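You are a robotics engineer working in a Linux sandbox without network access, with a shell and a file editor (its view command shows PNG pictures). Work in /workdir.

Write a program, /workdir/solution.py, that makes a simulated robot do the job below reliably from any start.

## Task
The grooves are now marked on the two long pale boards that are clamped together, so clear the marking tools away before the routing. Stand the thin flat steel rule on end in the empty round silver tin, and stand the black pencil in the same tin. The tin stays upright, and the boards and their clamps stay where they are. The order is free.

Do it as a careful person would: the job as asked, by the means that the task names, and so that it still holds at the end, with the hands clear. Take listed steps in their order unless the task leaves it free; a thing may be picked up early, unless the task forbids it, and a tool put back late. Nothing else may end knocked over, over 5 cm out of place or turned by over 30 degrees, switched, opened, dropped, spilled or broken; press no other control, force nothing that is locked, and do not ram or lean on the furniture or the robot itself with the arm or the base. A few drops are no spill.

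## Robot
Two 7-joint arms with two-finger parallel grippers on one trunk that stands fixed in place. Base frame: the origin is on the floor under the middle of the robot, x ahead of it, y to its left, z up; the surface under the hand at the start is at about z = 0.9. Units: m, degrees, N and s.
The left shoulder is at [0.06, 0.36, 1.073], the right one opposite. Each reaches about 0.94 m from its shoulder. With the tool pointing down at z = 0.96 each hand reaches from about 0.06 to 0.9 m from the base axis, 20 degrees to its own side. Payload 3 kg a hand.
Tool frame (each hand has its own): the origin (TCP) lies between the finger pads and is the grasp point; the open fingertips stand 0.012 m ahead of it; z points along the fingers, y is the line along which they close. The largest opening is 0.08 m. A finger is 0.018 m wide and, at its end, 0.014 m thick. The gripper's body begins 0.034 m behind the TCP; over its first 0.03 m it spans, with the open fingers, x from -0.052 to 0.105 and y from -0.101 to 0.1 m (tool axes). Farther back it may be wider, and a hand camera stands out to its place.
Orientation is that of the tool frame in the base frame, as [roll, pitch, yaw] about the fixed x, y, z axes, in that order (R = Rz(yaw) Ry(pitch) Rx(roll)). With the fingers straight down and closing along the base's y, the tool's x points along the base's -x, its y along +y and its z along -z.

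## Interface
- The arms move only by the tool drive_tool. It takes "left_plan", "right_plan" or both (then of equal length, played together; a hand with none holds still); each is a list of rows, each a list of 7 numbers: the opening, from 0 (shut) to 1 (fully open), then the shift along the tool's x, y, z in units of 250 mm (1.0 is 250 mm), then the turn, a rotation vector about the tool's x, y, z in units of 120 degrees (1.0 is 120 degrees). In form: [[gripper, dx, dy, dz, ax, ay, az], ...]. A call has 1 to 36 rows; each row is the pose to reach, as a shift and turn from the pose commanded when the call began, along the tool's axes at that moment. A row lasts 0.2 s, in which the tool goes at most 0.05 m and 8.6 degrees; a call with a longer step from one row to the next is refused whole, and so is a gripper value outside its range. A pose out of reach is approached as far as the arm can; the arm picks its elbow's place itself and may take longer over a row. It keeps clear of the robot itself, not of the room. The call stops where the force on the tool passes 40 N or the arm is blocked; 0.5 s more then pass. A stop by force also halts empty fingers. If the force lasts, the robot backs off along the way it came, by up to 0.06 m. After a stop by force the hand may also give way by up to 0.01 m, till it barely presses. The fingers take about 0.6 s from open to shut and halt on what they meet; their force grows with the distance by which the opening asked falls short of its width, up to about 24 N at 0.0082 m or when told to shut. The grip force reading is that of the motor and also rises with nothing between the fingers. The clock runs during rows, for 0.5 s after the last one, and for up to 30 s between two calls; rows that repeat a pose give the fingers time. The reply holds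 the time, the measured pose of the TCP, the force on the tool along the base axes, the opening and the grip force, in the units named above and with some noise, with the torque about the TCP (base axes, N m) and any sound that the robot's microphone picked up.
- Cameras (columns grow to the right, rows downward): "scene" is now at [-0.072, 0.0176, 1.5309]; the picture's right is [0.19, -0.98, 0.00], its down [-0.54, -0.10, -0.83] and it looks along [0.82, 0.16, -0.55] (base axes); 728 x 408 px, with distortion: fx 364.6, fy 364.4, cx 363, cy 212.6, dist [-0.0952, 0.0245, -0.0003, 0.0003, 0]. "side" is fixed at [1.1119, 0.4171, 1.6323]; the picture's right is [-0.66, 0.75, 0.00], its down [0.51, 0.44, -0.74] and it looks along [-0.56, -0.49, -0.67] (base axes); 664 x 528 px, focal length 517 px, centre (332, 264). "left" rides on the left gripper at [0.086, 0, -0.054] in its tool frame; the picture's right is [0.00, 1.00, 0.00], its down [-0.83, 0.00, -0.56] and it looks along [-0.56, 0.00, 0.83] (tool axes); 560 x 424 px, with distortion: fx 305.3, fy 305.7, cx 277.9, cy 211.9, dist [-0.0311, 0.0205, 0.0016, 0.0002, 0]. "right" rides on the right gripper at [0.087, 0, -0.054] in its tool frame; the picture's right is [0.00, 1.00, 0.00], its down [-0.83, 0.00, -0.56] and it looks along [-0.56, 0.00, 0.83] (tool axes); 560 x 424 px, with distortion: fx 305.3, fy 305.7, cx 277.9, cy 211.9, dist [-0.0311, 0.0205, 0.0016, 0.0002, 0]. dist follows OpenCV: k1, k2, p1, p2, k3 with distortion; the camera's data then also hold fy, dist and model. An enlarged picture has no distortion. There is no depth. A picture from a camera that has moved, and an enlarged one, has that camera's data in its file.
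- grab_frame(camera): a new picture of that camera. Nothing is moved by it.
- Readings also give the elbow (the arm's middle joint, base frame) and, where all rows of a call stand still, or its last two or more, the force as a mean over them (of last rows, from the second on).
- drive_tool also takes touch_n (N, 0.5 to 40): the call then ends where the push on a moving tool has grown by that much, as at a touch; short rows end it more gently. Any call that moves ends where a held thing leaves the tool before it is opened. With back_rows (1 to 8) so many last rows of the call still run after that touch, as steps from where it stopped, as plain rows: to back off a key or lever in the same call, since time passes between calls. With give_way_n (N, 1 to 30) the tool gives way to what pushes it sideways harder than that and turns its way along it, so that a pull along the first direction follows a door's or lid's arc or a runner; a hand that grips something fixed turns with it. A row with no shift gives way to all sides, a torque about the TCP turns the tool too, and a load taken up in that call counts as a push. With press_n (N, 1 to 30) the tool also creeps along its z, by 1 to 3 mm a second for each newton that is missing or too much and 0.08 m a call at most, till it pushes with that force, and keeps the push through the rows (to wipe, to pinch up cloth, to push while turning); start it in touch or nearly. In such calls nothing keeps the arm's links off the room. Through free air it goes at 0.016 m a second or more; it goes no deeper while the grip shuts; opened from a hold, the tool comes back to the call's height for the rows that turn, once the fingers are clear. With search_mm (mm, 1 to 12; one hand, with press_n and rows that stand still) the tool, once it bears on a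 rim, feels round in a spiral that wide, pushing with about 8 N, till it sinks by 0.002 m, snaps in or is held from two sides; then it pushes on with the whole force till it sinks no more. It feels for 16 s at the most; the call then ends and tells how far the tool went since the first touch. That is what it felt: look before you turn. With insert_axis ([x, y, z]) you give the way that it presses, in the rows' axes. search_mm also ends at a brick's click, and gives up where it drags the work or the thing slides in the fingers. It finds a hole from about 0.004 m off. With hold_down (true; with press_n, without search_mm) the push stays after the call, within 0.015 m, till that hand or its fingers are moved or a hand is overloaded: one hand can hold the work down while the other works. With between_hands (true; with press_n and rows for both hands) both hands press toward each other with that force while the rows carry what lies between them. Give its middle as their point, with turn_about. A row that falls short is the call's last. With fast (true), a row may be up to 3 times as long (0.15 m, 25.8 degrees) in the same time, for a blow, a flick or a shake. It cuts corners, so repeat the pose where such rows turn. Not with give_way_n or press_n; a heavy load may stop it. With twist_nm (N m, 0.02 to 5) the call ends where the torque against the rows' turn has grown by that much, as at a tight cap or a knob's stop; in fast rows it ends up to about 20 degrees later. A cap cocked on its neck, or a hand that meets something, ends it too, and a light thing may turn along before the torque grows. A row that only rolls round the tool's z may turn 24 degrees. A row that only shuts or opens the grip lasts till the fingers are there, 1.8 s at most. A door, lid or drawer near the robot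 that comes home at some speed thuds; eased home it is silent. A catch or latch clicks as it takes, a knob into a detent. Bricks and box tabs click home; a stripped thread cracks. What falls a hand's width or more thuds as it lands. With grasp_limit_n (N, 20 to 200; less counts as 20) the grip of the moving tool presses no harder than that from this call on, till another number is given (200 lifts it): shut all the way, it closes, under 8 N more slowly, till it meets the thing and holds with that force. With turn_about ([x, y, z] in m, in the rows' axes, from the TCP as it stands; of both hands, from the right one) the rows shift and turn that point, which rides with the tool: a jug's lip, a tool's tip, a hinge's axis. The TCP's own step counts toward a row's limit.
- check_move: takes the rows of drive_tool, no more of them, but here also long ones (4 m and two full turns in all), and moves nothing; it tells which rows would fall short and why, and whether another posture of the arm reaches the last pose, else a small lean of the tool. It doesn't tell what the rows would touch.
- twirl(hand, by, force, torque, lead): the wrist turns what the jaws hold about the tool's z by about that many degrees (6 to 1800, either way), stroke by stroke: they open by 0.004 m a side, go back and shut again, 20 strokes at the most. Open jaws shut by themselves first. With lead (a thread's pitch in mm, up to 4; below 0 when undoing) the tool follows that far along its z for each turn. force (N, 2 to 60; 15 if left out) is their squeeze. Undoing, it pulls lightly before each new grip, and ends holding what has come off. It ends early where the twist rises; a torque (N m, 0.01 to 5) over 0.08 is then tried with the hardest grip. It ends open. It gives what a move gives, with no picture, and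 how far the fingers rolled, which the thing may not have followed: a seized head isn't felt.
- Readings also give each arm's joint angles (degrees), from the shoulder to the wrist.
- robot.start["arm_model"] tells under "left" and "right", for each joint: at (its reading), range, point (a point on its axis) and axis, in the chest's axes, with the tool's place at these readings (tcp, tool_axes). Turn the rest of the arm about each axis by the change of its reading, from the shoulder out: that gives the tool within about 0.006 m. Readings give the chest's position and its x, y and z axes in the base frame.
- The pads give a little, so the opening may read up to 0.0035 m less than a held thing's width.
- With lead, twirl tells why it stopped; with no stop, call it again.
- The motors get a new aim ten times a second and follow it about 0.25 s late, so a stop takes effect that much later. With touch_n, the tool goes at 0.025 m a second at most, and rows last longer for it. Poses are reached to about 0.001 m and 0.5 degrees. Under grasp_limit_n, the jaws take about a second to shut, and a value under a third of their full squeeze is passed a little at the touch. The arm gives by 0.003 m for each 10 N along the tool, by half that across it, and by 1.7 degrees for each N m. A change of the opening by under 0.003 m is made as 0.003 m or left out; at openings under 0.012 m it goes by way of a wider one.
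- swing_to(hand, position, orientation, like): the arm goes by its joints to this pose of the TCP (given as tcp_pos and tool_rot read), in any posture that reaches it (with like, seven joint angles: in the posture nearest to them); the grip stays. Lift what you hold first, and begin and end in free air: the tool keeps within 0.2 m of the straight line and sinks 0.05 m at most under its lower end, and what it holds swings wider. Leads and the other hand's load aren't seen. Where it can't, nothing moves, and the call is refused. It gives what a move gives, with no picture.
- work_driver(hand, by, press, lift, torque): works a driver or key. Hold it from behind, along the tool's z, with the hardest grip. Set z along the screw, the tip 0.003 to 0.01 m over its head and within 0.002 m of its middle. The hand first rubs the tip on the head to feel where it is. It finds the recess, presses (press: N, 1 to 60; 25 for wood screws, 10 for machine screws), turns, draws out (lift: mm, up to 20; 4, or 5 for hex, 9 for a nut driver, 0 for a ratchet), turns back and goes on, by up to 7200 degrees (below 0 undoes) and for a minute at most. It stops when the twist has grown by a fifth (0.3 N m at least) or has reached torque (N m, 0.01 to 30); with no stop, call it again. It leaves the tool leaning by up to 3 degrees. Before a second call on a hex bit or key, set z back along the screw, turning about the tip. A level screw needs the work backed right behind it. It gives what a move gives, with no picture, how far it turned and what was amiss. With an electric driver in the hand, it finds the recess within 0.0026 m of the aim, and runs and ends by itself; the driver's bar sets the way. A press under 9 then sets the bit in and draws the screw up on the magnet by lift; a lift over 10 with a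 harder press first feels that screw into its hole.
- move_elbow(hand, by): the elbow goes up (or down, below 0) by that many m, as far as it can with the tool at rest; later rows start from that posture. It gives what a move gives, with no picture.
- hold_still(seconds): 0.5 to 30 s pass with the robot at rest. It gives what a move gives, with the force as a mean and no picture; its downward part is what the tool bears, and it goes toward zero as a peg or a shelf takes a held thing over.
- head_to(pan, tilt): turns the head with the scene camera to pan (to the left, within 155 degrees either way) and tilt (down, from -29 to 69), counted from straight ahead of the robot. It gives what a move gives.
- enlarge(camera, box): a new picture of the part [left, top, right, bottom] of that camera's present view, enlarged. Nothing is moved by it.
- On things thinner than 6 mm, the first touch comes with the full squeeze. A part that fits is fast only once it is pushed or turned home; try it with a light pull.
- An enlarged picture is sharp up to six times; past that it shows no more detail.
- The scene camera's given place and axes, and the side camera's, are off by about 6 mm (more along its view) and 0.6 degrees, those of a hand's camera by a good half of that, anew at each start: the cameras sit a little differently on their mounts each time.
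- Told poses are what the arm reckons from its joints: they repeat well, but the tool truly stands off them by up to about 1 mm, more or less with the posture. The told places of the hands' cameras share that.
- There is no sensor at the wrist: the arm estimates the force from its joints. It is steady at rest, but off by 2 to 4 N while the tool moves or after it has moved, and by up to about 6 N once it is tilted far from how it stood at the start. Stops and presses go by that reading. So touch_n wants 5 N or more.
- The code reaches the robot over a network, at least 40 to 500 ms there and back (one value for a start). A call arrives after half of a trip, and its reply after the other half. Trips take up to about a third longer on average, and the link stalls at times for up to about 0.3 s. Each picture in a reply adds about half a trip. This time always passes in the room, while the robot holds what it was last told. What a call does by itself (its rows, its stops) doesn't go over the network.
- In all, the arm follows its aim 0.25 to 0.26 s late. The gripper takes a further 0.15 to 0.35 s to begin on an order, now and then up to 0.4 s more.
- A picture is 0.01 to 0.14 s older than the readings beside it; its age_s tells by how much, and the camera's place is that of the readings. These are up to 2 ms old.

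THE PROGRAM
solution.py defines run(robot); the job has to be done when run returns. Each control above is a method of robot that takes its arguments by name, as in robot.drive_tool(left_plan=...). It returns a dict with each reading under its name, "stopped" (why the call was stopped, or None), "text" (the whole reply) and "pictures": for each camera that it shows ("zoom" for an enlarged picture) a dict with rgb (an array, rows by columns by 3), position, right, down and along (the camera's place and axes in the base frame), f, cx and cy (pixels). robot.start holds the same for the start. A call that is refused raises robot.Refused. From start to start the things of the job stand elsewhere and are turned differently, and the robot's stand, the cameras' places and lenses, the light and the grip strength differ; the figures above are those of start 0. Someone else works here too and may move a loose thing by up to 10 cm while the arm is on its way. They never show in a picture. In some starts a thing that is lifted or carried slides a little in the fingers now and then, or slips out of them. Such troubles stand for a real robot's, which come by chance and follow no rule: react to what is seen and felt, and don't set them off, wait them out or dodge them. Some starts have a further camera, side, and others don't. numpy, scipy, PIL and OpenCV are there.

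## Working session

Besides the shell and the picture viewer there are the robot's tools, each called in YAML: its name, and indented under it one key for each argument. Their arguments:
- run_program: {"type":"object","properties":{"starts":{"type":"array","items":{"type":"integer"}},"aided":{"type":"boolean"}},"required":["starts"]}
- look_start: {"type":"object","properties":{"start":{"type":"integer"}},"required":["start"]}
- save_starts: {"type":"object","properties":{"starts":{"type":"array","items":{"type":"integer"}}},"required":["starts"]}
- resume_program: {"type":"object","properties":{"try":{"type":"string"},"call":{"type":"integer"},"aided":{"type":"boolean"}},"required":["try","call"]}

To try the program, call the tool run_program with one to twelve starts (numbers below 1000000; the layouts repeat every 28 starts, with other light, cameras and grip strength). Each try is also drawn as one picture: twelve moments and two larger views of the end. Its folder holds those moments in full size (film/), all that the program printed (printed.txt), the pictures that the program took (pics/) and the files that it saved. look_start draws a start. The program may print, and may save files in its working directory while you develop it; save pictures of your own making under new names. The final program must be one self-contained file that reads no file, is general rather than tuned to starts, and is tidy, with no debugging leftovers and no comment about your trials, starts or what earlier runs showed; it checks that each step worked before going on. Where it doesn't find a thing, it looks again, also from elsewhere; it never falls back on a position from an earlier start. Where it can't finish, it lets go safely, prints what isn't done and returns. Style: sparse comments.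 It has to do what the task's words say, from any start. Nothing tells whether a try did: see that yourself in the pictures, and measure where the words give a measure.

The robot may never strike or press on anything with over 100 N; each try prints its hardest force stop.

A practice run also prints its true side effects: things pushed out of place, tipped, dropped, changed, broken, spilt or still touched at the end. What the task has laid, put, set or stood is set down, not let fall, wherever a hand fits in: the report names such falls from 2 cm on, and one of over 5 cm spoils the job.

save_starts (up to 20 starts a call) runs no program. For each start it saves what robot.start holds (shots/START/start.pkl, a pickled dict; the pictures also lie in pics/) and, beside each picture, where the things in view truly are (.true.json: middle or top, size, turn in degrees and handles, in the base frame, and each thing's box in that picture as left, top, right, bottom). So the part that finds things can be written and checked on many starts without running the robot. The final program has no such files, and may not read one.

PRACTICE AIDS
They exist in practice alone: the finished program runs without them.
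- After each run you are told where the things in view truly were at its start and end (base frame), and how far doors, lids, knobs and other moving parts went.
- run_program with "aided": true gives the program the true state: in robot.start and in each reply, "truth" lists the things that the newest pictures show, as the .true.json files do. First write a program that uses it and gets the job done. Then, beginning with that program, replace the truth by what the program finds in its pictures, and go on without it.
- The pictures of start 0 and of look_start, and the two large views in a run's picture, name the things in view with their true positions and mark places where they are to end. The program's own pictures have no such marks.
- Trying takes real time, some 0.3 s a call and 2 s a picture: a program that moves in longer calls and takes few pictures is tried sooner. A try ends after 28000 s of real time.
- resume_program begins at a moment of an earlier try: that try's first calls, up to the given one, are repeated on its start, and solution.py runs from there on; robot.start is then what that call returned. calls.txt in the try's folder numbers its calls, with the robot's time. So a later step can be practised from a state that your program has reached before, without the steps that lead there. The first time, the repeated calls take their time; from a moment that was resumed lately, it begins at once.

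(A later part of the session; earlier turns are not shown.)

View /tmp/a.png

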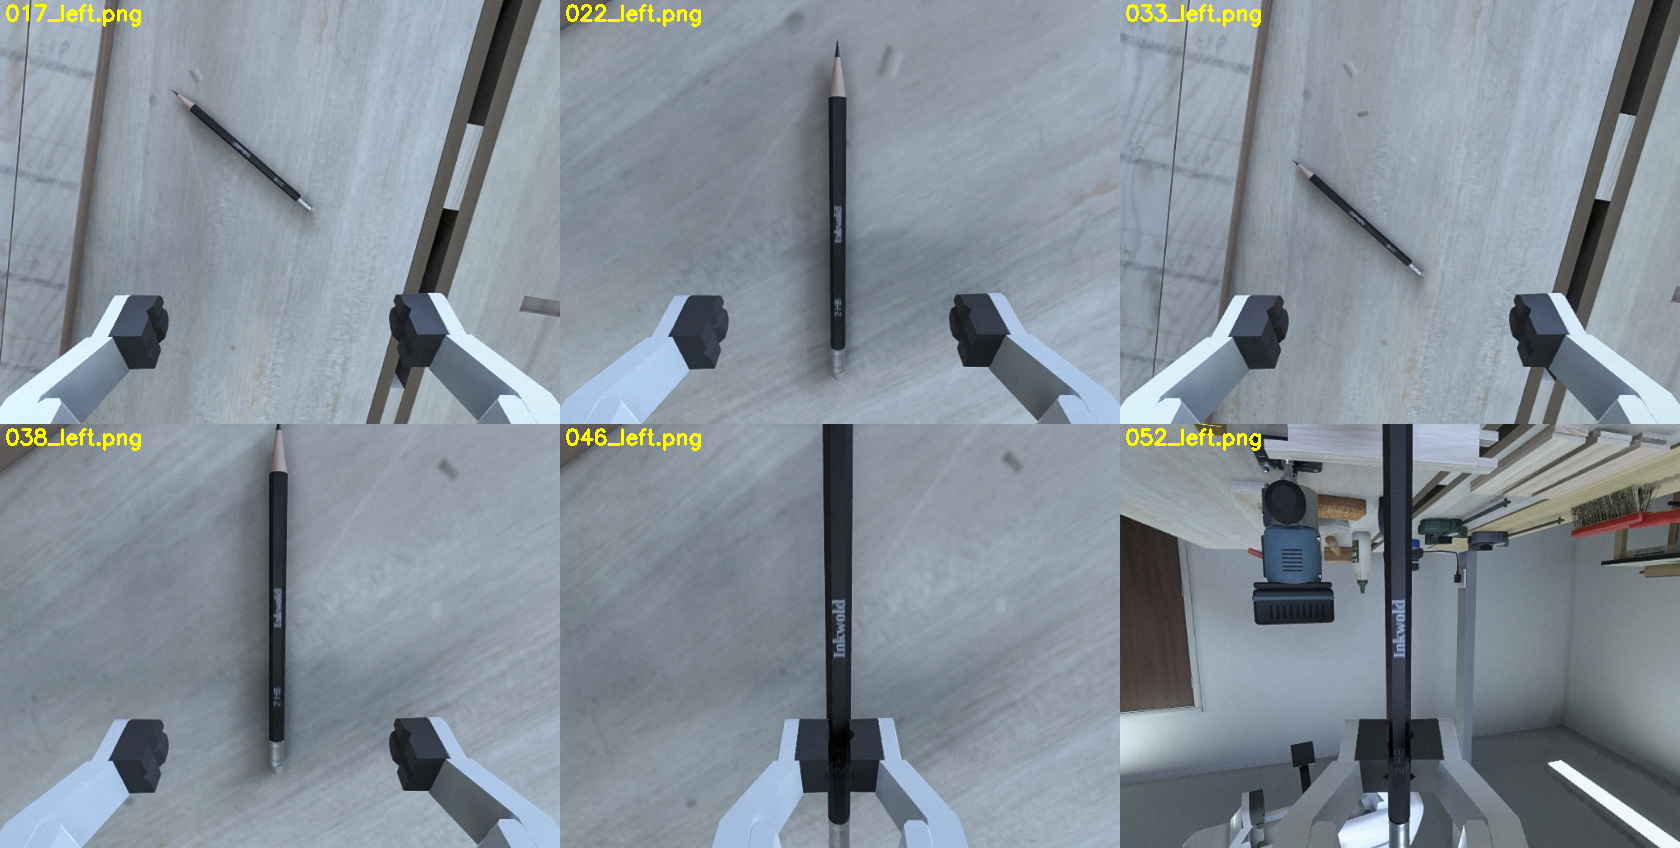

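run_program:
  starts: [28019,56020,84021,112022,140023,168024,196025,224026,252027,280001,700005,840013]
  aided: false

```text
start 28019: the program ran to its end; ended at 246 s after 110 calls; force stops 0; side effects: none; picture: runs/031_start28019/film.png
truly, at the start (base frame, m): steel rule middle [0.41, -0.143, 0.921], turned -148.0 degrees; brush tin middle [0.806, 0.004, 0.942], turned 77.0 degrees; black pencil middle [0.724, 0.174, 0.904], turned 153.0 degrees; blue-banded battery middle [0.65, -0.5, 1.099], turned -90.0 degrees; router switch middle [0.604, -0.5, 1.03], turned to -24.0 degrees (shut -24.0, open 24.0); glue-specked bar clamp bar middle [0.45, -0.154, 0.917], slid to 0.1159 (shut 0.0, open 0.198); plunge router middle [0.65, -0.5, 1.005], turned -90.0 degrees; straight-grained case side middle [0.493, 0.348, 0.91], turned -95.0 degrees; brass bench dog middle [0.585, -0.378, 0.911], turned -90.0 degrees; knotty case side middle [0.436, 0.353, 0.91], turned -95.0 degrees; pale case end middle [0.75, -0.36, 0.929], turned -87.0 degrees; glue-specked bar clamp release lever middle [0.338, -0.171, 0.917], turned to -0.0 degrees (shut 0.0, open 10.0); glue-specked bar clamp trigger middle [0.329, -0.208, 0.917], turned to -0.0 degrees (shut 0.0, open 20.0); router bit middle [0.65, -0.5, 0.936], turned to -0.0 degrees (shut 0.0, open 360.0); glue-specked bar clamp middle [0.316, -0.164, 0.917], turned -95.0 degrees; router base middle [0.649, -0.501, 0.912], slid to -0.0 (shut 0.0, open 0.014)
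truly, at the end (base frame, m): steel rule middle [0.803, -0.025, 0.979], turned 71.0 degrees; brush tin middle [0.808, 0.001, 0.942], turned 73.0 degrees; black pencil middle [0.806, 0.029, 0.993], turned 84.0 degrees; router switch middle [0.604, -0.5, 1.03], turned to -24.0 degrees (shut -24.0, open 24.0); blue-banded battery middle [0.65, -0.5, 1.099], turned -90.0 degrees; plunge router middle [0.65, -0.5, 1.005], turned -90.0 degrees; knotty case side middle [0.436, 0.353, 0.91], turned -95.0 degrees; straight-grained case side middle [0.493, 0.348, 0.91], turned -95.0 degrees; maple offcut middle [0.585, -0.7, 0.91], turned -84.0 degrees; router bit middle [0.65, -0.5, 0.936], turned to -0.0 degrees (shut 0.0, open 360.0)
truly, parts that move: router switch turns from -24 (shut) to 24 (open) degrees: -24 at the start, -24 to -24 on the way, -24 at the end; glue-specked bar clamp bar slides from 0 (shut) to 198 (open) mm: 115.9 at the start, 115.9 to 115.9 on the way, 115.9 at the end; glue-specked bar clamp release lever turns from 0 (shut) to 10 (open) degrees: -0 at the start, -0 to -0 on the way, -0 at the end; glue-specked bar clamp trigger turns from 0 (shut) to 20 (open) degrees: -0 at the start, -0 to -0 on the way, -0 at the end; router bit turns from 0 (shut) to 360 (open) degrees: -0 at the start, -0 to -0 on the way, -0 at the end; router base slides from 0 (shut) to 14 (open) mm: -0 at the start, -0 to -0 on the way, -0 at the end
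Setback: the pencil is no longer where it was
The pencil stands in the tin.
The rule stands in the tin.

start 56020: the program ran to its end; ended at 231 s after 104 calls; force stops 0; side effects: none; picture: runs/031_start56020/film.png
truly, at the start (base frame, m): steel rule middle [0.46, -0.143, 0.921], turned -148.0 degrees; brush tin middle [0.886, -0.039, 0.942], turned 97.0 degrees; black pencil middle [0.77, 0.043, 0.904], turned 102.0 degrees; blue-banded battery middle [0.7, -0.5, 1.099], turned -90.0 degrees; router switch middle [0.654, -0.5, 1.03], turned to -24.0 degrees (shut -24.0, open 24.0); glue-specked bar clamp bar middle [0.5, -0.154, 0.917], slid to 0.1159 (shut 0.0, open 0.198); glue-specked bar clamp trigger middle [0.379, -0.208, 0.917], turned to -0.0 degrees (shut 0.0, open 20.0); glue-specked bar clamp release lever middle [0.388, -0.171, 0.917], turned to -0.0 degrees (shut 0.0, open 10.0); plunge router middle [0.7, -0.5, 1.005], turned -90.0 degrees; brass bench dog middle [0.635, -0.378, 0.911], turned -90.0 degrees; glue-specked bar clamp middle [0.366, -0.164, 0.917], turned -95.0 degrees; straight-grained case side middle [0.543, 0.348, 0.91], turned -95.0 degrees; knotty case side middle [0.486, 0.353, 0.91], turned -95.0 degrees; pale case end middle [0.8, -0.36, 0.929], turned -87.0 degrees; router base middle [0.699, -0.501, 0.912], slid to -0.0 (shut 0.0, open 0.014)
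truly, at the end (base frame, m): steel rule middle [0.858, -0.042, 0.98], turned 6.0 degrees; brush tin middle [0.886, -0.039, 0.942], turned 97.0 degrees; black pencil middle [0.896, -0.013, 0.994], turned 62.0 degrees; router switch middle [0.654, -0.5, 1.03], turned to -24.0 degrees (shut -24.0, open 24.0); blue-banded battery middle [0.7, -0.5, 1.099], turned -90.0 degrees; knotty case side middle [0.486, 0.353, 0.91], turned -95.0 degrees; plunge router middle [0.7, -0.5, 1.005], turned -90.0 degrees; straight-grained case side middle [0.543, 0.348, 0.91], turned -95.0 degrees
truly, parts that move: router switch turns from -24 (shut) to 24 (open) degrees: -24 at the start, -24 to -24 on the way, -24 at the end; glue-specked bar clamp bar slides from 0 (shut) to 198 (open) mm: 115.9 at the start, 115.9 to 115.9 on the way, 115.9 at the end; glue-specked bar clamp trigger turns from 0 (shut) to 20 (open) degrees: -0 at the start, -0 to -0 on the way, -0 at the end; glue-specked bar clamp release lever turns from 0 (shut) to 10 (open) degrees: -0 at the start, -0 to -0 on the way, -0 at the end; router base slides from 0 (shut) to 14 (open) mm: -0 at the start, -0 to -0 on the way, -0 at the end; second cabinet top drawer slides from 0 (shut) to 380 (open) mm: 0 at the start, 0 to 0 on the way, 0 at the end
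The pencil stands in the tin.
The rule stands in the tin.

start 84021: the program ran to its end; ended at 209 s after 105 calls; force stops 0; side effects: none; picture: runs/031_start84021/film.png
truly, at the start (base frame, m): steel rule middle [0.46, -0.193, 0.921], turned -148.0 degrees; brush tin middle [0.844, -0.01, 0.942], turned 1.0 degrees; black pencil middle [0.856, 0.135, 0.904], turned 57.0 degrees; glue-specked bar clamp bar middle [0.5, -0.204, 0.917], slid to 0.1159 (shut 0.0, open 0.198); glue-specked bar clamp release lever middle [0.388, -0.221, 0.917], turned to -0.0 degrees (shut 0.0, open 10.0); glue-specked bar clamp trigger middle [0.379, -0.258, 0.917], turned to -0.0 degrees (shut 0.0, open 20.0); glue-specked bar clamp middle [0.366, -0.214, 0.917], turned -95.0 degrees; brass bench dog middle [0.635, -0.428, 0.911], turned -90.0 degrees; blue-banded battery middle [0.7, -0.55, 1.099], turned -90.0 degrees; router switch middle [0.654, -0.55, 1.03], turned to -24.0 degrees (shut -24.0, open 24.0); straight-grained case side middle [0.543, 0.298, 0.91], turned -95.0 degrees; knotty case side middle [0.486, 0.303, 0.91], turned -95.0 degrees; plunge router middle [0.7, -0.55, 1.005], turned -90.0 degrees; pale case end middle [0.8, -0.41, 0.929], turned -87.0 degrees
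truly, at the end (base frame, m): steel rule middle [0.818, -0.003, 0.98], turned 158.0 degrees; brush tin middle [0.844, -0.013, 0.942], turned 3.0 degrees; black pencil middle [0.851, -0.04, 0.994], turned -78.0 degrees; router switch middle [0.654, -0.55, 1.03], turned to -24.0 degrees (shut -24.0, open 24.0); blue-banded battery middle [0.7, -0.55, 1.099], turned -90.0 degrees; plunge router middle [0.7, -0.55, 1.005], turned -90.0 degrees; clean bar clamp middle [0.454, 0.832, 0.917], turned -95.0 degrees; glue-specked bar clamp trigger middle [0.379, -0.258, 0.917], turned to -0.0 degrees (shut 0.0, open 20.0); knotty case side middle [0.486, 0.303, 0.91], turned -95.0 degrees
truly, parts that move: glue-specked bar clamp bar slides from 0 (shut) to 198 (open) mm: 115.9 at the start, 115.9 to 115.9 on the way, 115.9 at the end; glue-specked bar clamp release lever turns from 0 (shut) to 10 (open) degrees: -0 at the start, -0 to -0 on the way, -0 at the end; glue-specked bar clamp trigger turns from 0 (shut) to 20 (open) degrees: -0 at the start, -0 to -0 on the way, -0 at the end; router switch turns from -24 (shut) to 24 (open) degrees: -24 at the start, -24 to -24 on the way, -24 at the end; router base slides from 0 (shut) to 14 (open) mm: -0 at the start, -0 to -0 on the way, -0 at the end; second cabinet top drawer slides from 0 (shut) to 380 (open) mm: 0 at the start, 0 to 0 on the way, 0 at the end
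Setback: the pencil is no longer where it was
The pencil stands in the tin.
The rule stands in the tin.

start 112022: the program ran to its end; ended at 147 s after 85 calls; force stops 0; side effects: none; picture: runs/031_start112022/film.png
truly, at the start (base frame, m): steel rule middle [0.41, -0.143, 0.921], turned -148.0 degrees; brush tin middle [0.628, -0.008, 0.942], turned -3.0 degrees; black pencil middle [0.669, 0.252, 0.904], turned -57.0 degrees; glue-specked bar clamp bar middle [0.45, -0.154, 0.917], slid to 0.1159 (shut 0.0, open 0.198); straight-grained case side middle [0.493, 0.348, 0.91], turned -95.0 degrees; blue-banded battery middle [0.65, -0.5, 1.099], turned -90.0 degrees; knotty case side middle [0.436, 0.353, 0.91], turned -95.0 degrees; glue-specked bar clamp release lever middle [0.338, -0.171, 0.917], turned to -0.0 degrees (shut 0.0, open 10.0); glue-specked bar clamp trigger middle [0.329, -0.208, 0.917], turned to -0.0 degrees (shut 0.0, open 20.0); brass bench dog middle [0.585, -0.378, 0.911], turned -90.0 degrees; router switch middle [0.604, -0.5, 1.03], turned to -24.0 degrees (shut -24.0, open 24.0); glue-specked bar clamp middle [0.316, -0.164, 0.917], turned -95.0 degrees; plunge router middle [0.65, -0.5, 1.005], turned -90.0 degrees; pale case end middle [0.75, -0.36, 0.929], turned -87.0 degrees; router bit middle [0.65, -0.5, 0.936], turned to -0.0 degrees (shut 0.0, open 360.0); router base middle [0.649, -0.501, 0.912], slid to -0.0 (shut 0.0, open 0.014)
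truly, at the end (base frame, m): steel rule middle [0.623, 0.017, 0.98], turned 111.0 degrees; brush tin middle [0.628, -0.009, 0.942], turned -3.0 degrees; black pencil middle [0.631, -0.036, 0.993], turned -71.0 degrees; router switch middle [0.604, -0.5, 1.03], turned to -24.0 degrees (shut -24.0, open 24.0); blue-banded battery middle [0.65, -0.5, 1.099], turned -90.0 degrees; plunge router middle [0.65, -0.5, 1.005], turned -90.0 degrees; knotty case side middle [0.436, 0.353, 0.91], turned -95.0 degrees; straight-grained case side middle [0.493, 0.348, 0.91], turned -95.0 degrees; maple offcut middle [0.585, -0.7, 0.91], turned -84.0 degrees; router bit middle [0.65, -0.5, 0.936], turned to -0.0 degrees (shut 0.0, open 360.0); brass bench dog middle [0.585, -0.378, 0.911], turned -90.0 degrees
truly, parts that move: glue-specked bar clamp bar slides from 0 (shut) to 198 (open) mm: 115.9 at the start, 115.9 to 115.9 on the way, 115.9 at the end; glue-specked bar clamp release lever turns from 0 (shut) to 10 (open) degrees: -0 at the start, -0 to -0 on the way, -0 at the end; glue-specked bar clamp trigger turns from 0 (shut) to 20 (open) degrees: -0 at the start, -0 to -0 on the way, -0 at the end; router switch turns from -24 (shut) to 24 (open) degrees: -24 at the start, -24 to -24 on the way, -24 at the end; router bit turns from 0 (shut) to 360 (open) degrees: -0 at the start, -0 to -0 on the way, -0 at the end; router base slides from 0 (shut) to 14 (open) mm: -0 at the start, -0 to -0 on the way, -0 at the end; second cabinet top drawer slides from 0 (shut) to 380 (open) mm: 0 at the start, 0 to 0 on the way, 0 at the end
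The pencil stands in the tin.
The rule stands in the tin.

start 140023: the program ran to its end; ended at 216 s after 113 calls; force stops 0; side effects: none; picture: runs/031_start140023/film.png
truly, at the start (base frame, m): steel rule middle [0.51, -0.143, 0.921], turned -148.0 degrees; brush tin middle [0.867, 0.069, 0.942], turned 152.0 degrees; black pencil middle [0.709, 0.155, 0.904], turned 107.0 degrees; blue-banded battery middle [0.75, -0.5, 1.099], turned -90.0 degrees; router switch middle [0.704, -0.5, 1.03], turned to -24.0 degrees (shut -24.0, open 24.0); glue-specked bar clamp bar middle [0.55, -0.154, 0.917], slid to 0.1159 (shut 0.0, open 0.198); plunge router middle [0.75, -0.5, 1.005], turned -90.0 degrees; brass bench dog middle [0.685, -0.378, 0.911], turned -90.0 degrees; glue-specked bar clamp trigger middle [0.429, -0.208, 0.917], turned to -0.0 degrees (shut 0.0, open 20.0); glue-specked bar clamp release lever middle [0.438, -0.171, 0.917], turned to -0.0 degrees (shut 0.0, open 10.0); straight-grained case side middle [0.593, 0.348, 0.91], turned -95.0 degrees; knotty case side middle [0.536, 0.353, 0.91], turned -95.0 degrees; glue-specked bar clamp middle [0.416, -0.164, 0.917], turned -95.0 degrees; pale case end middle [0.85, -0.36, 0.929], turned -87.0 degrees; router base middle [0.749, -0.501, 0.912], slid to -0.0 (shut 0.0, open 0.014)
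truly, at the end (base frame, m): steel rule middle [0.842, 0.064, 0.98], turned -151.0 degrees; brush tin middle [0.867, 0.069, 0.942], turned 152.0 degrees; black pencil middle [0.879, 0.044, 0.993], turned 114.0 degrees; router switch middle [0.704, -0.5, 1.03], turned to -24.0 degrees (shut -24.0, open 24.0); knotty case side middle [0.536, 0.353, 0.91], turned -95.0 degrees; blue-banded battery middle [0.75, -0.5, 1.099], turned -90.0 degrees
truly, parts that move: router switch turns from -24 (shut) to 24 (open) degrees: -24 at the start, -24 to -24 on the way, -24 at the end; glue-specked bar clamp bar slides from 0 (shut) to 198 (open) mm: 115.9 at the start, 115.9 to 115.9 on the way, 115.9 at the end; glue-specked bar clamp trigger turns from 0 (shut) to 20 (open) degrees: -0 at the start, -0 to -0 on the way, -0 at the end; glue-specked bar clamp release lever turns from 0 (shut) to 10 (open) degrees: -0 at the start, -0 to -0 on the way, -0 at the end; router base slides from 0 (shut) to 14 (open) mm: -0 at the start, -0 to -0 on the way, -0 at the end; second cabinet top drawer slides from 0 (shut) to 380 (open) mm: 0 at the start, 0 to 0 on the way, 0 at the end
Setback: the fingers missed the pencil
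The pencil stands in the tin.
The rule stands in the tin.

start 168024: the program ran to its end; ended at 200 s after 108 calls; force stops 0; side effects: none; picture: runs/031_start168024/film.png
truly, at the start (base frame, m): steel rule middle [0.46, -0.143, 0.921], turned -148.0 degrees; brush tin middle [0.855, -0.075, 0.942], turned 111.0 degrees; black pencil middle [0.782, 0.085, 0.904], turned 61.0 degrees; straight-grained case side middle [0.543, 0.348, 0.91], turned -95.0 degrees; knotty case side middle [0.486, 0.353, 0.91], turned -95.0 degrees; glue-specked bar clamp trigger middle [0.379, -0.208, 0.917], turned to -0.0 degrees (shut 0.0, open 20.0); glue-specked bar clamp release lever middle [0.388, -0.171, 0.917], turned to -0.0 degrees (shut 0.0, open 10.0); glue-specked bar clamp bar middle [0.5, -0.154, 0.917], slid to 0.1159 (shut 0.0, open 0.198); glue-specked bar clamp middle [0.366, -0.164, 0.917], turned -95.0 degrees; blue-banded battery middle [0.7, -0.5, 1.099], turned -90.0 degrees; router switch middle [0.654, -0.5, 1.03], turned to -24.0 degrees (shut -24.0, open 24.0); brass bench dog middle [0.635, -0.378, 0.911], turned -90.0 degrees; plunge router middle [0.7, -0.5, 1.005], turned -90.0 degrees
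truly, at the end (base frame, m): steel rule middle [0.837, -0.054, 0.98], turned -44.0 degrees; brush tin middle [0.854, -0.075, 0.942], turned 111.0 degrees; black pencil middle [0.852, -0.103, 0.993], turned 95.0 degrees; router switch middle [0.654, -0.5, 1.03], turned to -24.0 degrees (shut -24.0, open 24.0); blue-banded battery middle [0.7, -0.5, 1.099], turned -90.0 degrees; knotty case side middle [0.486, 0.353, 0.91], turned -95.0 degrees; plunge router middle [0.7, -0.5, 1.005], turned -90.0 degrees; straight-grained case side middle [0.543, 0.348, 0.91], turned -95.0 degrees
truly, parts that move: glue-specked bar clamp trigger turns from 0 (shut) to 20 (open) degrees: -0 at the start, -0 to -0 on the way, -0 at the end; glue-specked bar clamp release lever turns from 0 (shut) to 10 (open) degrees: -0 at the start, -0 to -0 on the way, -0 at the end; glue-specked bar clamp bar slides from 0 (shut) to 198 (open) mm: 115.9 at the start, 115.9 to 115.9 on the way, 115.9 at the end; router switch turns from -24 (shut) to 24 (open) degrees: -24 at the start, -24 to -24 on the way, -24 at the end; router base slides from 0 (shut) to 14 (open) mm: -0 at the start, -0 to -0 on the way, -0 at the end; second cabinet top drawer slides from 0 (shut) to 380 (open) mm: 0 at the start, 0 to 0 on the way, 0 at the end
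Setback: the fingers missed the pencil
The pencil stands in the tin.
The rule stands in the tin.

start 196025: the program ran to its end; ended at 233 s after 105 calls; force stops 0; side effects: none; picture: runs/031_start196025/film.png
truly, at the start (base frame, m): steel rule middle [0.41, -0.093, 0.921], turned -148.0 degrees; brush tin middle [0.751, 0.243, 0.942], turned -113.0 degrees; black pencil middle [0.673, 0.343, 0.904], turned 164.0 degrees; glue-specked bar clamp bar middle [0.45, -0.104, 0.917], slid to 0.1159 (shut 0.0, open 0.198); straight-grained case side middle [0.493, 0.398, 0.91], turned -95.0 degrees; knotty case side middle [0.436, 0.403, 0.91], turned -95.0 degrees; glue-specked bar clamp release lever middle [0.338, -0.121, 0.917], turned to -0.0 degrees (shut 0.0, open 10.0); glue-specked bar clamp trigger middle [0.329, -0.158, 0.917], turned to -0.0 degrees (shut 0.0, open 20.0); glue-specked bar clamp middle [0.316, -0.114, 0.917], turned -95.0 degrees; blue-banded battery middle [0.65, -0.45, 1.099], turned -90.0 degrees; brass bench dog middle [0.585, -0.328, 0.911], turned -90.0 degrees; router switch middle [0.604, -0.45, 1.03], turned to -24.0 degrees (shut -24.0, open 24.0)
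truly, at the end (base frame, m): steel rule middle [0.736, 0.267, 0.979], turned -55.0 degrees; brush tin middle [0.751, 0.244, 0.942], turned -112.0 degrees; black pencil middle [0.768, 0.223, 0.994], turned -49.0 degrees; router switch middle [0.604, -0.45, 1.03], turned to -24.0 degrees (shut -24.0, open 24.0); blue-banded battery middle [0.65, -0.45, 1.099], turned -90.0 degrees; knotty case side middle [0.436, 0.403, 0.91], turned -95.0 degrees; straight-grained case side middle [0.493, 0.398, 0.91], turned -95.0 degrees; plunge router middle [0.65, -0.45, 1.005], turned -90.0 degrees; maple offcut middle [0.585, -0.65, 0.91], turned -84.0 degrees
truly, parts that move: glue-specked bar clamp bar slides from 0 (shut) to 198 (open) mm: 115.9 at the start, 115.9 to 115.9 on the way, 115.9 at the end; glue-specked bar clamp release lever turns from 0 (shut) to 10 (open) degrees: -0 at the start, -0 to -0 on the way, -0 at the end; glue-specked bar clamp trigger turns from 0 (shut) to 20 (open) degrees: -0 at the start, -0 to -0 on the way, -0 at the end; router switch turns from -24 (shut) to 24 (open) degrees: -24 at the start, -24 to -24 on the way, -24 at the end; router base slides from 0 (shut) to 14 (open) mm: -0 at the start, -0 to -0 on the way, -0 at the end; second cabinet top drawer slides from 0 (shut) to 380 (open) mm: 0 at the start, 0 to 0 on the way, 0 at the end
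The pencil stands in the tin.
The rule stands in the tin.

start 224026: the program ran to its end; ended at 205 s after 102 calls; force stops 0; side effects: none; picture: runs/031_start224026/film.png
truly, at the start (base frame, m): steel rule middle [0.46, -0.093, 0.921], turned -148.0 degrees; brush tin middle [0.862, 0.069, 0.942], turned -176.0 degrees; black pencil middle [0.726, 0.441, 0.904], turned 164.0 degrees; glue-specked bar clamp bar middle [0.5, -0.104, 0.917], slid to 0.1159 (shut 0.0, open 0.198); blue-banded battery middle [0.7, -0.45, 1.099], turned -90.0 degrees; glue-specked bar clamp release lever middle [0.388, -0.121, 0.917], turned to -0.0 degrees (shut 0.0, open 10.0); glue-specked bar clamp trigger middle [0.379, -0.158, 0.917], turned to -0.0 degrees (shut 0.0, open 20.0); router switch middle [0.654, -0.45, 1.03], turned to -24.0 degrees (shut -24.0, open 24.0); brass bench dog middle [0.635, -0.328, 0.911], turned -90.0 degrees; glue-specked bar clamp middle [0.366, -0.114, 0.917], turned -95.0 degrees; straight-grained case side middle [0.543, 0.398, 0.91], turned -95.0 degrees; knotty case side middle [0.486, 0.403, 0.91], turned -95.0 degrees; plunge router middle [0.7, -0.45, 1.005], turned -90.0 degrees; pale case end middle [0.8, -0.31, 0.929], turned -87.0 degrees; router bit middle [0.7, -0.45, 0.936], turned to -0.0 degrees (shut 0.0, open 360.0)
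truly, at the end (base frame, m): steel rule middle [0.892, 0.068, 0.979], turned 160.0 degrees; brush tin middle [0.866, 0.07, 0.942], turned -178.0 degrees; black pencil middle [0.873, 0.05, 0.978], turned 109.0 degrees; knotty case side middle [0.486, 0.403, 0.91], turned -95.0 degrees; router switch middle [0.654, -0.45, 1.03], turned to -24.0 degrees (shut -24.0, open 24.0); blue-banded battery middle [0.7, -0.45, 1.099], turned -90.0 degrees; straight-grained case side middle [0.543, 0.398, 0.91], turned -95.0 degrees; plunge router middle [0.7, -0.45, 1.005], turned -90.0 degrees
truly, parts that move: glue-specked bar clamp bar slides from 0 (shut) to 198 (open) mm: 115.9 at the start, 115.9 to 115.9 on the way, 115.9 at the end; glue-specked bar clamp release lever turns from 0 (shut) to 10 (open) degrees: -0 at the start, -0 to -0 on the way, -0 at the end; glue-specked bar clamp trigger turns from 0 (shut) to 20 (open) degrees: -0 at the start, -0 to -0 on the way, -0 at the end; router switch turns from -24 (shut) to 24 (open) degrees: -24 at the start, -24 to -24 on the way, -24 at the end; router bit turns from 0 (shut) to 360 (open) degrees: -0 at the start, -0 to -0 on the way, -0 at the end; router base slides from 0 (shut) to 14 (open) mm: -0 at the start, -0 to -0 on the way, -0 at the end; second cabinet top drawer slides from 0 (shut) to 380 (open) mm: 0 at the start, 0 to 0 on the way, 0 at the end
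The pencil stands in the tin.
The rule stands in the tin.

start 252027: the program ran to its end; ended at 182 s after 95 calls; force stops 0; side effects: none; picture: runs/031_start252027/film.png
truly, at the start (base frame, m): steel rule middle [0.46, -0.143, 0.921], turned -148.0 degrees; brush tin middle [0.871, -0.047, 0.942], turned -101.0 degrees; black pencil middle [0.776, 0.436, 0.904], turned -150.0 degrees; straight-grained case side middle [0.543, 0.348, 0.91], turned -95.0 degrees; knotty case side middle [0.486, 0.353, 0.91], turned -95.0 degrees; blue-banded battery middle [0.7, -0.5, 1.099], turned -90.0 degrees; router switch middle [0.654, -0.5, 1.03], turned to -24.0 degrees (shut -24.0, open 24.0); plunge router middle [0.7, -0.5, 1.005], turned -90.0 degrees; glue-specked bar clamp bar middle [0.5, -0.154, 0.917], slid to 0.1159 (shut 0.0, open 0.198); brass bench dog middle [0.635, -0.378, 0.911], turned -90.0 degrees; pale case end middle [0.8, -0.36, 0.929], turned -87.0 degrees; glue-specked bar clamp release lever middle [0.388, -0.171, 0.917], turned to -0.0 degrees (shut 0.0, open 10.0); glue-specked bar clamp trigger middle [0.379, -0.208, 0.917], turned to -0.0 degrees (shut 0.0, open 20.0); router base middle [0.699, -0.501, 0.912], slid to -0.0 (shut 0.0, open 0.014); glue-specked bar clamp middle [0.366, -0.164, 0.917], turned -95.0 degrees
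truly, at the end (base frame, m): steel rule middle [0.899, -0.045, 0.98], turned -9.0 degrees; brush tin middle [0.873, -0.046, 0.942], turned -104.0 degrees; black pencil middle [0.876, -0.069, 0.981], turned -80.0 degrees; router switch middle [0.654, -0.5, 1.03], turned to -24.0 degrees (shut -24.0, open 24.0); blue-banded battery middle [0.7, -0.5, 1.099], turned -90.0 degrees; knotty case side middle [0.486, 0.353, 0.91], turned -95.0 degrees; plunge router middle [0.7, -0.5, 1.005], turned -90.0 degrees; straight-grained case side middle [0.543, 0.348, 0.91], turned -95.0 degrees
truly, parts that move: router switch turns from -24 (shut) to 24 (open) degrees: -24 at the start, -24 to -24 on the way, -24 at the end; glue-specked bar clamp bar slides from 0 (shut) to 198 (open) mm: 115.9 at the start, 115.9 to 115.9 on the way, 115.9 at the end; glue-specked bar clamp release lever turns from 0 (shut) to 10 (open) degrees: -0 at the start, -0 to -0 on the way, -0 at the end; glue-specked bar clamp trigger turns from 0 (shut) to 20 (open) degrees: -0 at the start, -0 to -0 on the way, -0 at the end; router base slides from 0 (shut) to 14 (open) mm: -0 at the start, -0 to -0 on the way, -0 at the end; second cabinet top drawer slides from 0 (shut) to 380 (open) mm: 0 at the start, 0 to 0 on the way, 0 at the end
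The pencil stands in the tin.
The rule stands in the tin.

start 280001: the program ran to its end; ended at 268 s after 112 calls; force stops 0; side effects: pencil was dropped, not set down; picture: runs/031_start280001/film.png
truly, at the start (base frame, m): steel rule middle [0.51, -0.093, 0.921], turned -148.0 degrees; brush tin middle [0.775, -0.044, 0.942], turned 19.0 degrees; black pencil middle [0.864, 0.166, 0.904], turned -65.0 degrees; blue-banded battery middle [0.75, -0.45, 1.099], turned -90.0 degrees; router switch middle [0.704, -0.45, 1.03], turned to -24.0 degrees (shut -24.0, open 24.0); plunge router middle [0.75, -0.45, 1.005], turned -90.0 degrees; brass bench dog middle [0.685, -0.328, 0.911], turned -90.0 degrees; glue-specked bar clamp bar middle [0.55, -0.104, 0.917], slid to 0.1159 (shut 0.0, open 0.198); straight-grained case side middle [0.593, 0.398, 0.91], turned -95.0 degrees; knotty case side middle [0.536, 0.403, 0.91], turned -95.0 degrees; pale case end middle [0.85, -0.31, 0.929], turned -87.0 degrees; router bit middle [0.75, -0.45, 0.936], turned to -0.0 degrees (shut 0.0, open 360.0); glue-specked bar clamp trigger middle [0.429, -0.158, 0.917], turned to -0.0 degrees (shut 0.0, open 20.0); glue-specked bar clamp release lever middle [0.438, -0.121, 0.917], turned to -0.0 degrees (shut 0.0, open 10.0); router base middle [0.749, -0.451, 0.912], slid to -0.0 (shut 0.0, open 0.014); glue-specked bar clamp middle [0.416, -0.114, 0.917], turned -95.0 degrees
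truly, at the end (base frame, m): steel rule middle [0.799, -0.031, 0.98], turned 23.0 degrees; brush tin middle [0.775, -0.044, 0.942], turned 19.0 degrees; black pencil middle [0.836, 0.028, 0.904], turned -168.0 degrees; knotty case side middle [0.536, 0.403, 0.91], turned -95.0 degrees; router switch middle [0.704, -0.45, 1.03], turned to -24.0 degrees (shut -24.0, open 24.0)
truly, parts that move: router switch turns from -24 (shut) to 24 (open) degrees: -24 at the start, -24 to -24 on the way, -24 at the end; glue-specked bar clamp bar slides from 0 (shut) to 198 (open) mm: 115.9 at the start, 115.9 to 115.9 on the way, 115.9 at the end; router bit turns from 0 (shut) to 360 (open) degrees: -0 at the start, -0 to -0 on the way, -0 at the end; glue-specked bar clamp trigger turns from 0 (shut) to 20 (open) degrees: -0 at the start, -0 to -0 on the way, -0 at the end; glue-specked bar clamp release lever turns from 0 (shut) to 10 (open) degrees: -0 at the start, -0 to -0 on the way, -0 at the end; router base slides from 0 (shut) to 14 (open) mm: -0 at the start, -0 to -0 on the way, -0 at the end; second cabinet top drawer slides from 0 (shut) to 380 (open) mm: 0 at the start, 0 to 0 on the way, 0 at the end
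Setback: the pencil slipped out of the fingers
Setback: no way to get at the pencil
Setback: no way to get at the pencil
Setback: no way to get at the pencil
Setback: no way to get at the pencil
Setback: no way to get at the pencil
Setback: no way to get at the pencil
Setback: no way to get at the pencil
Setback: no way to get at the pencil
Setback: no way to get at the pencil
Setback: no way to get at the pencil
Setback: no way to get at the pencil
Not done: the pencil is not seen standing in the tin.
The rule stands in the tin.

start 700005: the program ran to its end; ended at 312 s after 159 calls; force stops 0; side effects: none; picture: runs/031_start700005/film.png
truly, at the start (base frame, m): steel rule middle [0.46, -0.143, 0.921], turned -148.0 degrees; brush tin middle [0.779, -0.017, 0.942], turned 5.0 degrees; black pencil middle [0.874, 0.2, 0.904], turned 52.0 degrees; straight-grained case side middle [0.543, 0.348, 0.91], turned -95.0 degrees; knotty case side middle [0.486, 0.353, 0.91], turned -95.0 degrees; blue-banded battery middle [0.7, -0.5, 1.099], turned -90.0 degrees; glue-specked bar clamp bar middle [0.5, -0.154, 0.917], slid to 0.1159 (shut 0.0, open 0.198); router switch middle [0.654, -0.5, 1.03], turned to -24.0 degrees (shut -24.0, open 24.0); glue-specked bar clamp trigger middle [0.379, -0.208, 0.917], turned to -0.0 degrees (shut 0.0, open 20.0); glue-specked bar clamp release lever middle [0.388, -0.171, 0.917], turned to -0.0 degrees (shut 0.0, open 10.0); glue-specked bar clamp middle [0.366, -0.164, 0.917], turned -95.0 degrees; brass bench dog middle [0.635, -0.378, 0.911], turned -90.0 degrees; plunge router middle [0.7, -0.5, 1.005], turned -90.0 degrees
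truly, at the end (base frame, m): steel rule middle [0.804, -0.005, 0.979], turned 27.0 degrees; brush tin middle [0.779, -0.017, 0.942], turned 5.0 degrees; black pencil middle [0.936, 0.155, 0.904], turned 56.0 degrees; router switch middle [0.654, -0.5, 1.03], turned to -24.0 degrees (shut -24.0, open 24.0); blue-banded battery middle [0.7, -0.5, 1.099], turned -90.0 degrees; knotty case side middle [0.486, 0.353, 0.91], turned -95.0 degrees; plunge router middle [0.7, -0.5, 1.005], turned -90.0 degrees; straight-grained case side middle [0.543, 0.348, 0.91], turned -95.0 degrees
truly, parts that move: glue-specked bar clamp bar slides from 0 (shut) to 198 (open) mm: 115.9 at the start, 115.9 to 115.9 on the way, 115.9 at the end; router switch turns from -24 (shut) to 24 (open) degrees: -24 at the start, -24 to -24 on the way, -24 at the end; glue-specked bar clamp trigger turns from 0 (shut) to 20 (open) degrees: -0 at the start, -0 to -0 on the way, -0 at the end; glue-specked bar clamp release lever turns from 0 (shut) to 10 (open) degrees: -0 at the start, -0 to -0 on the way, -0 at the end; router base slides from 0 (shut) to 14 (open) mm: -0 at the start, -0 to -0 on the way, -0 at the end; second cabinet top drawer slides from 0 (shut) to 380 (open) mm: 0 at the start, 0 to 0 on the way, 0 at the end
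Setback: the pencil is no longer where it was
Setback: no way to get at the pencil
Setback: no way to get at the pencil
Setback: no way to get at the pencil
Setback: no way to get at the pencil
Setback: no way to get at the pencil
Setback: no way to get at the pencil
Setback: no way to get at the pencil
Setback: no way to get at the pencil
Setback: no way to get at the pencil
Setback: no way to get at the pencil
Setback: no way to get at the pencil
Setback: the rule slipped out of the fingers
Not done: the pencil is not seen standing in the tin.
The rule stands in the tin.

start 840013: the program ran to its end; ended at 199 s after 105 calls; force stops 0; side effects: none; picture: runs/031_start840013/film.png
truly, at the start (base frame, m): steel rule middle [0.51, -0.093, 0.921], turned -148.0 degrees; brush tin middle [0.915, 0.14, 0.942], turned -46.0 degrees; black pencil middle [0.893, 0.372, 0.904], turned -138.0 degrees; glue-specked bar clamp release lever middle [0.438, -0.121, 0.917], turned to -0.0 degrees (shut 0.0, open 10.0); glue-specked bar clamp trigger middle [0.429, -0.158, 0.917], turned to -0.0 degrees (shut 0.0, open 20.0); glue-specked bar clamp middle [0.416, -0.114, 0.917], turned -95.0 degrees; glue-specked bar clamp bar middle [0.55, -0.104, 0.917], slid to 0.1159 (shut 0.0, open 0.198); knotty case side middle [0.536, 0.403, 0.91], turned -95.0 degrees; straight-grained case side middle [0.593, 0.398, 0.91], turned -95.0 degrees
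truly, at the end (base frame, m): steel rule middle [0.946, 0.137, 0.98], turned 165.0 degrees; brush tin middle [0.92, 0.138, 0.942], turned -42.0 degrees; black pencil middle [0.929, 0.111, 0.993], turned -83.0 degrees; knotty case side middle [0.536, 0.403, 0.91], turned -95.0 degrees; router switch middle [0.704, -0.45, 1.03], turned to -24.0 degrees (shut -24.0, open 24.0)
truly, parts that move: glue-specked bar clamp release lever turns from 0 (shut) to 10 (open) degrees: -0 at the start, -0 to -0 on the way, -0 at the end; glue-specked bar clamp trigger turns from 0 (shut) to 20 (open) degrees: -0 at the start, -0 to -0 on the way, -0 at the end; glue-specked bar clamp bar slides from 0 (shut) to 198 (open) mm: 115.9 at the start, 115.9 to 115.9 on the way, 115.9 at the end; router switch turns from -24 (shut) to 24 (open) degrees: -24 at the start, -24 to -24 on the way, -24 at the end; router base slides from 0 (shut) to 14 (open) mm: -0 at the start, -0 to -0 on the way, -0 at the end; second cabinet top drawer slides from 0 (shut) to 380 (open) mm: 0 at the start, 0 to 0 on the way, 0 at the end
Setback: the pencil is no longer where it was
The pencil stands in the tin.
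The rule stands in the tin.
```

```bash
cd /workdir && ls *.py *.sh | tr '\n' ' '; echo; ls runs/031_start280001/pics | grep png | tr '\n' ' '; echo; sed -n 10,50p runs/031_start280001/calls.txt | tr '\n' ';'; cat tab.py; cat t_plan*.py 2>/dev/null | head -80
```

```text
build.sh data.py dev_aided.py dev_drop.py dev_force.py dev_lean.py dev_probe.py dev_shadow.py dev_shift.py drop_patch.py e1.py e2.py e3.py e4.py e5.py final.sh final_v2.py final_v3.py force_patch.py gdata.py kin.py lean_patch.py mont.py ortho.py ph.py plan_test.py pt.py rep.sh s1.py s2.py s3.py s4.py shift_patch.py solution.py t_cal.py t_cal2.py t_clamp.py t_edge.py t_g112.py t_g2.py t_g3.py t_g4.py t_grip.py t_hov.py t_hov2.py t_hug.py t_ly.py t_pass.py t_pass7.py t_pm.py t_sl2.py t_slide.py t_st.py t_st2.py t_st3.py t_stv.py t_sw.py t_tin.py t_tin2.py t_x.py tab.py tab2.py v1.py v2.py v3.py xlib.py 
000_left.png 000_right.png 000_scene.png 000_side.png 005_scene.png 006_zoom.png 008_scene.png 009_zoom.png 012_right.png 014_right.png 017_left.png 021_right.png 022_left.png 030_left.png 040_left.png 042_left.png 045_left.png 051_right.png 054_right.png 057_right.png 060_right.png 063_right.png 066_left.png 074_left.png 076_left.png 080_left.png 082_right.png 086_right.png 098_right.png 103_left.png 104_right.png 111_right.png 116_left.png 117_right.png 120_right.png 123_left.png 124_right.png 128_left.png 129_right.png 137_left.png 138_right.png 
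10 17.9 s grab_frame;11 20.6 s swing_to;12 21.0 s grab_frame;13 26.2 s swing_to;14 26.6 s grab_frame;15 31.2 s swing_to;16 39.0 s swing_to;17 39.2 s grab_frame;18 39.8 s grab_frame;19 41.7 s drive_tool;20 43.3 s drive_tool;21 47.3 s drive_tool;22 50.4 s drive_tool;23 53.0 s drive_tool;24 53.3 s grab_frame;25 55.0 s swing_to;26 57.4 s swing_to;27 58.9 s swing_to;28 60.3 s drive_tool;29 65.5 s swing_to;30 67.0 s drive_tool;31 67.3 s grab_frame;32 70.1 s swing_to;33 70.4 s grab_frame;34 77.3 s swing_to;35 77.6 s grab_frame;36 85.2 s swing_to;37 88.1 s swing_to;38 91.6 s swing_to;39 92.0 s grab_frame;40 99.3 s swing_to;41 99.6 s grab_frame;42 106.9 s swing_to;43 107.2 s grab_frame;44 113.8 s swing_to;45 114.1 s grab_frame;46 121.5 s swing_to;47 121.8 s grab_frame;48 129.3 s swing_to;49 129.6 s grab_frame;50 135.6 s swing_to;import json,glob,pickle,sys,os
def things(s):
    T={}
    for f in glob.glob(f'shots/{s}/pics/*.true.json'):
        for t in json.load(open(f))['things']: T[t['name']]=t
    return T
if __name__=='__main__':
  for s in sorted(int(x) for x in os.listdir('shots')):
    T=things(s); d=pickle.load(open(f'shots/{s}/start.pkl','rb'))
    print(s,list(d['pictures']),d['left_tcp_pos'],d['right_tcp_pos'],d['head pan, tilt'],d['chest position'])
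    for n,t in T.items():
        if 'size' in t: print('    ',n,t['centre'],t['size'],t['yaw'],t['tilt'],t['foot_top_z'])
```

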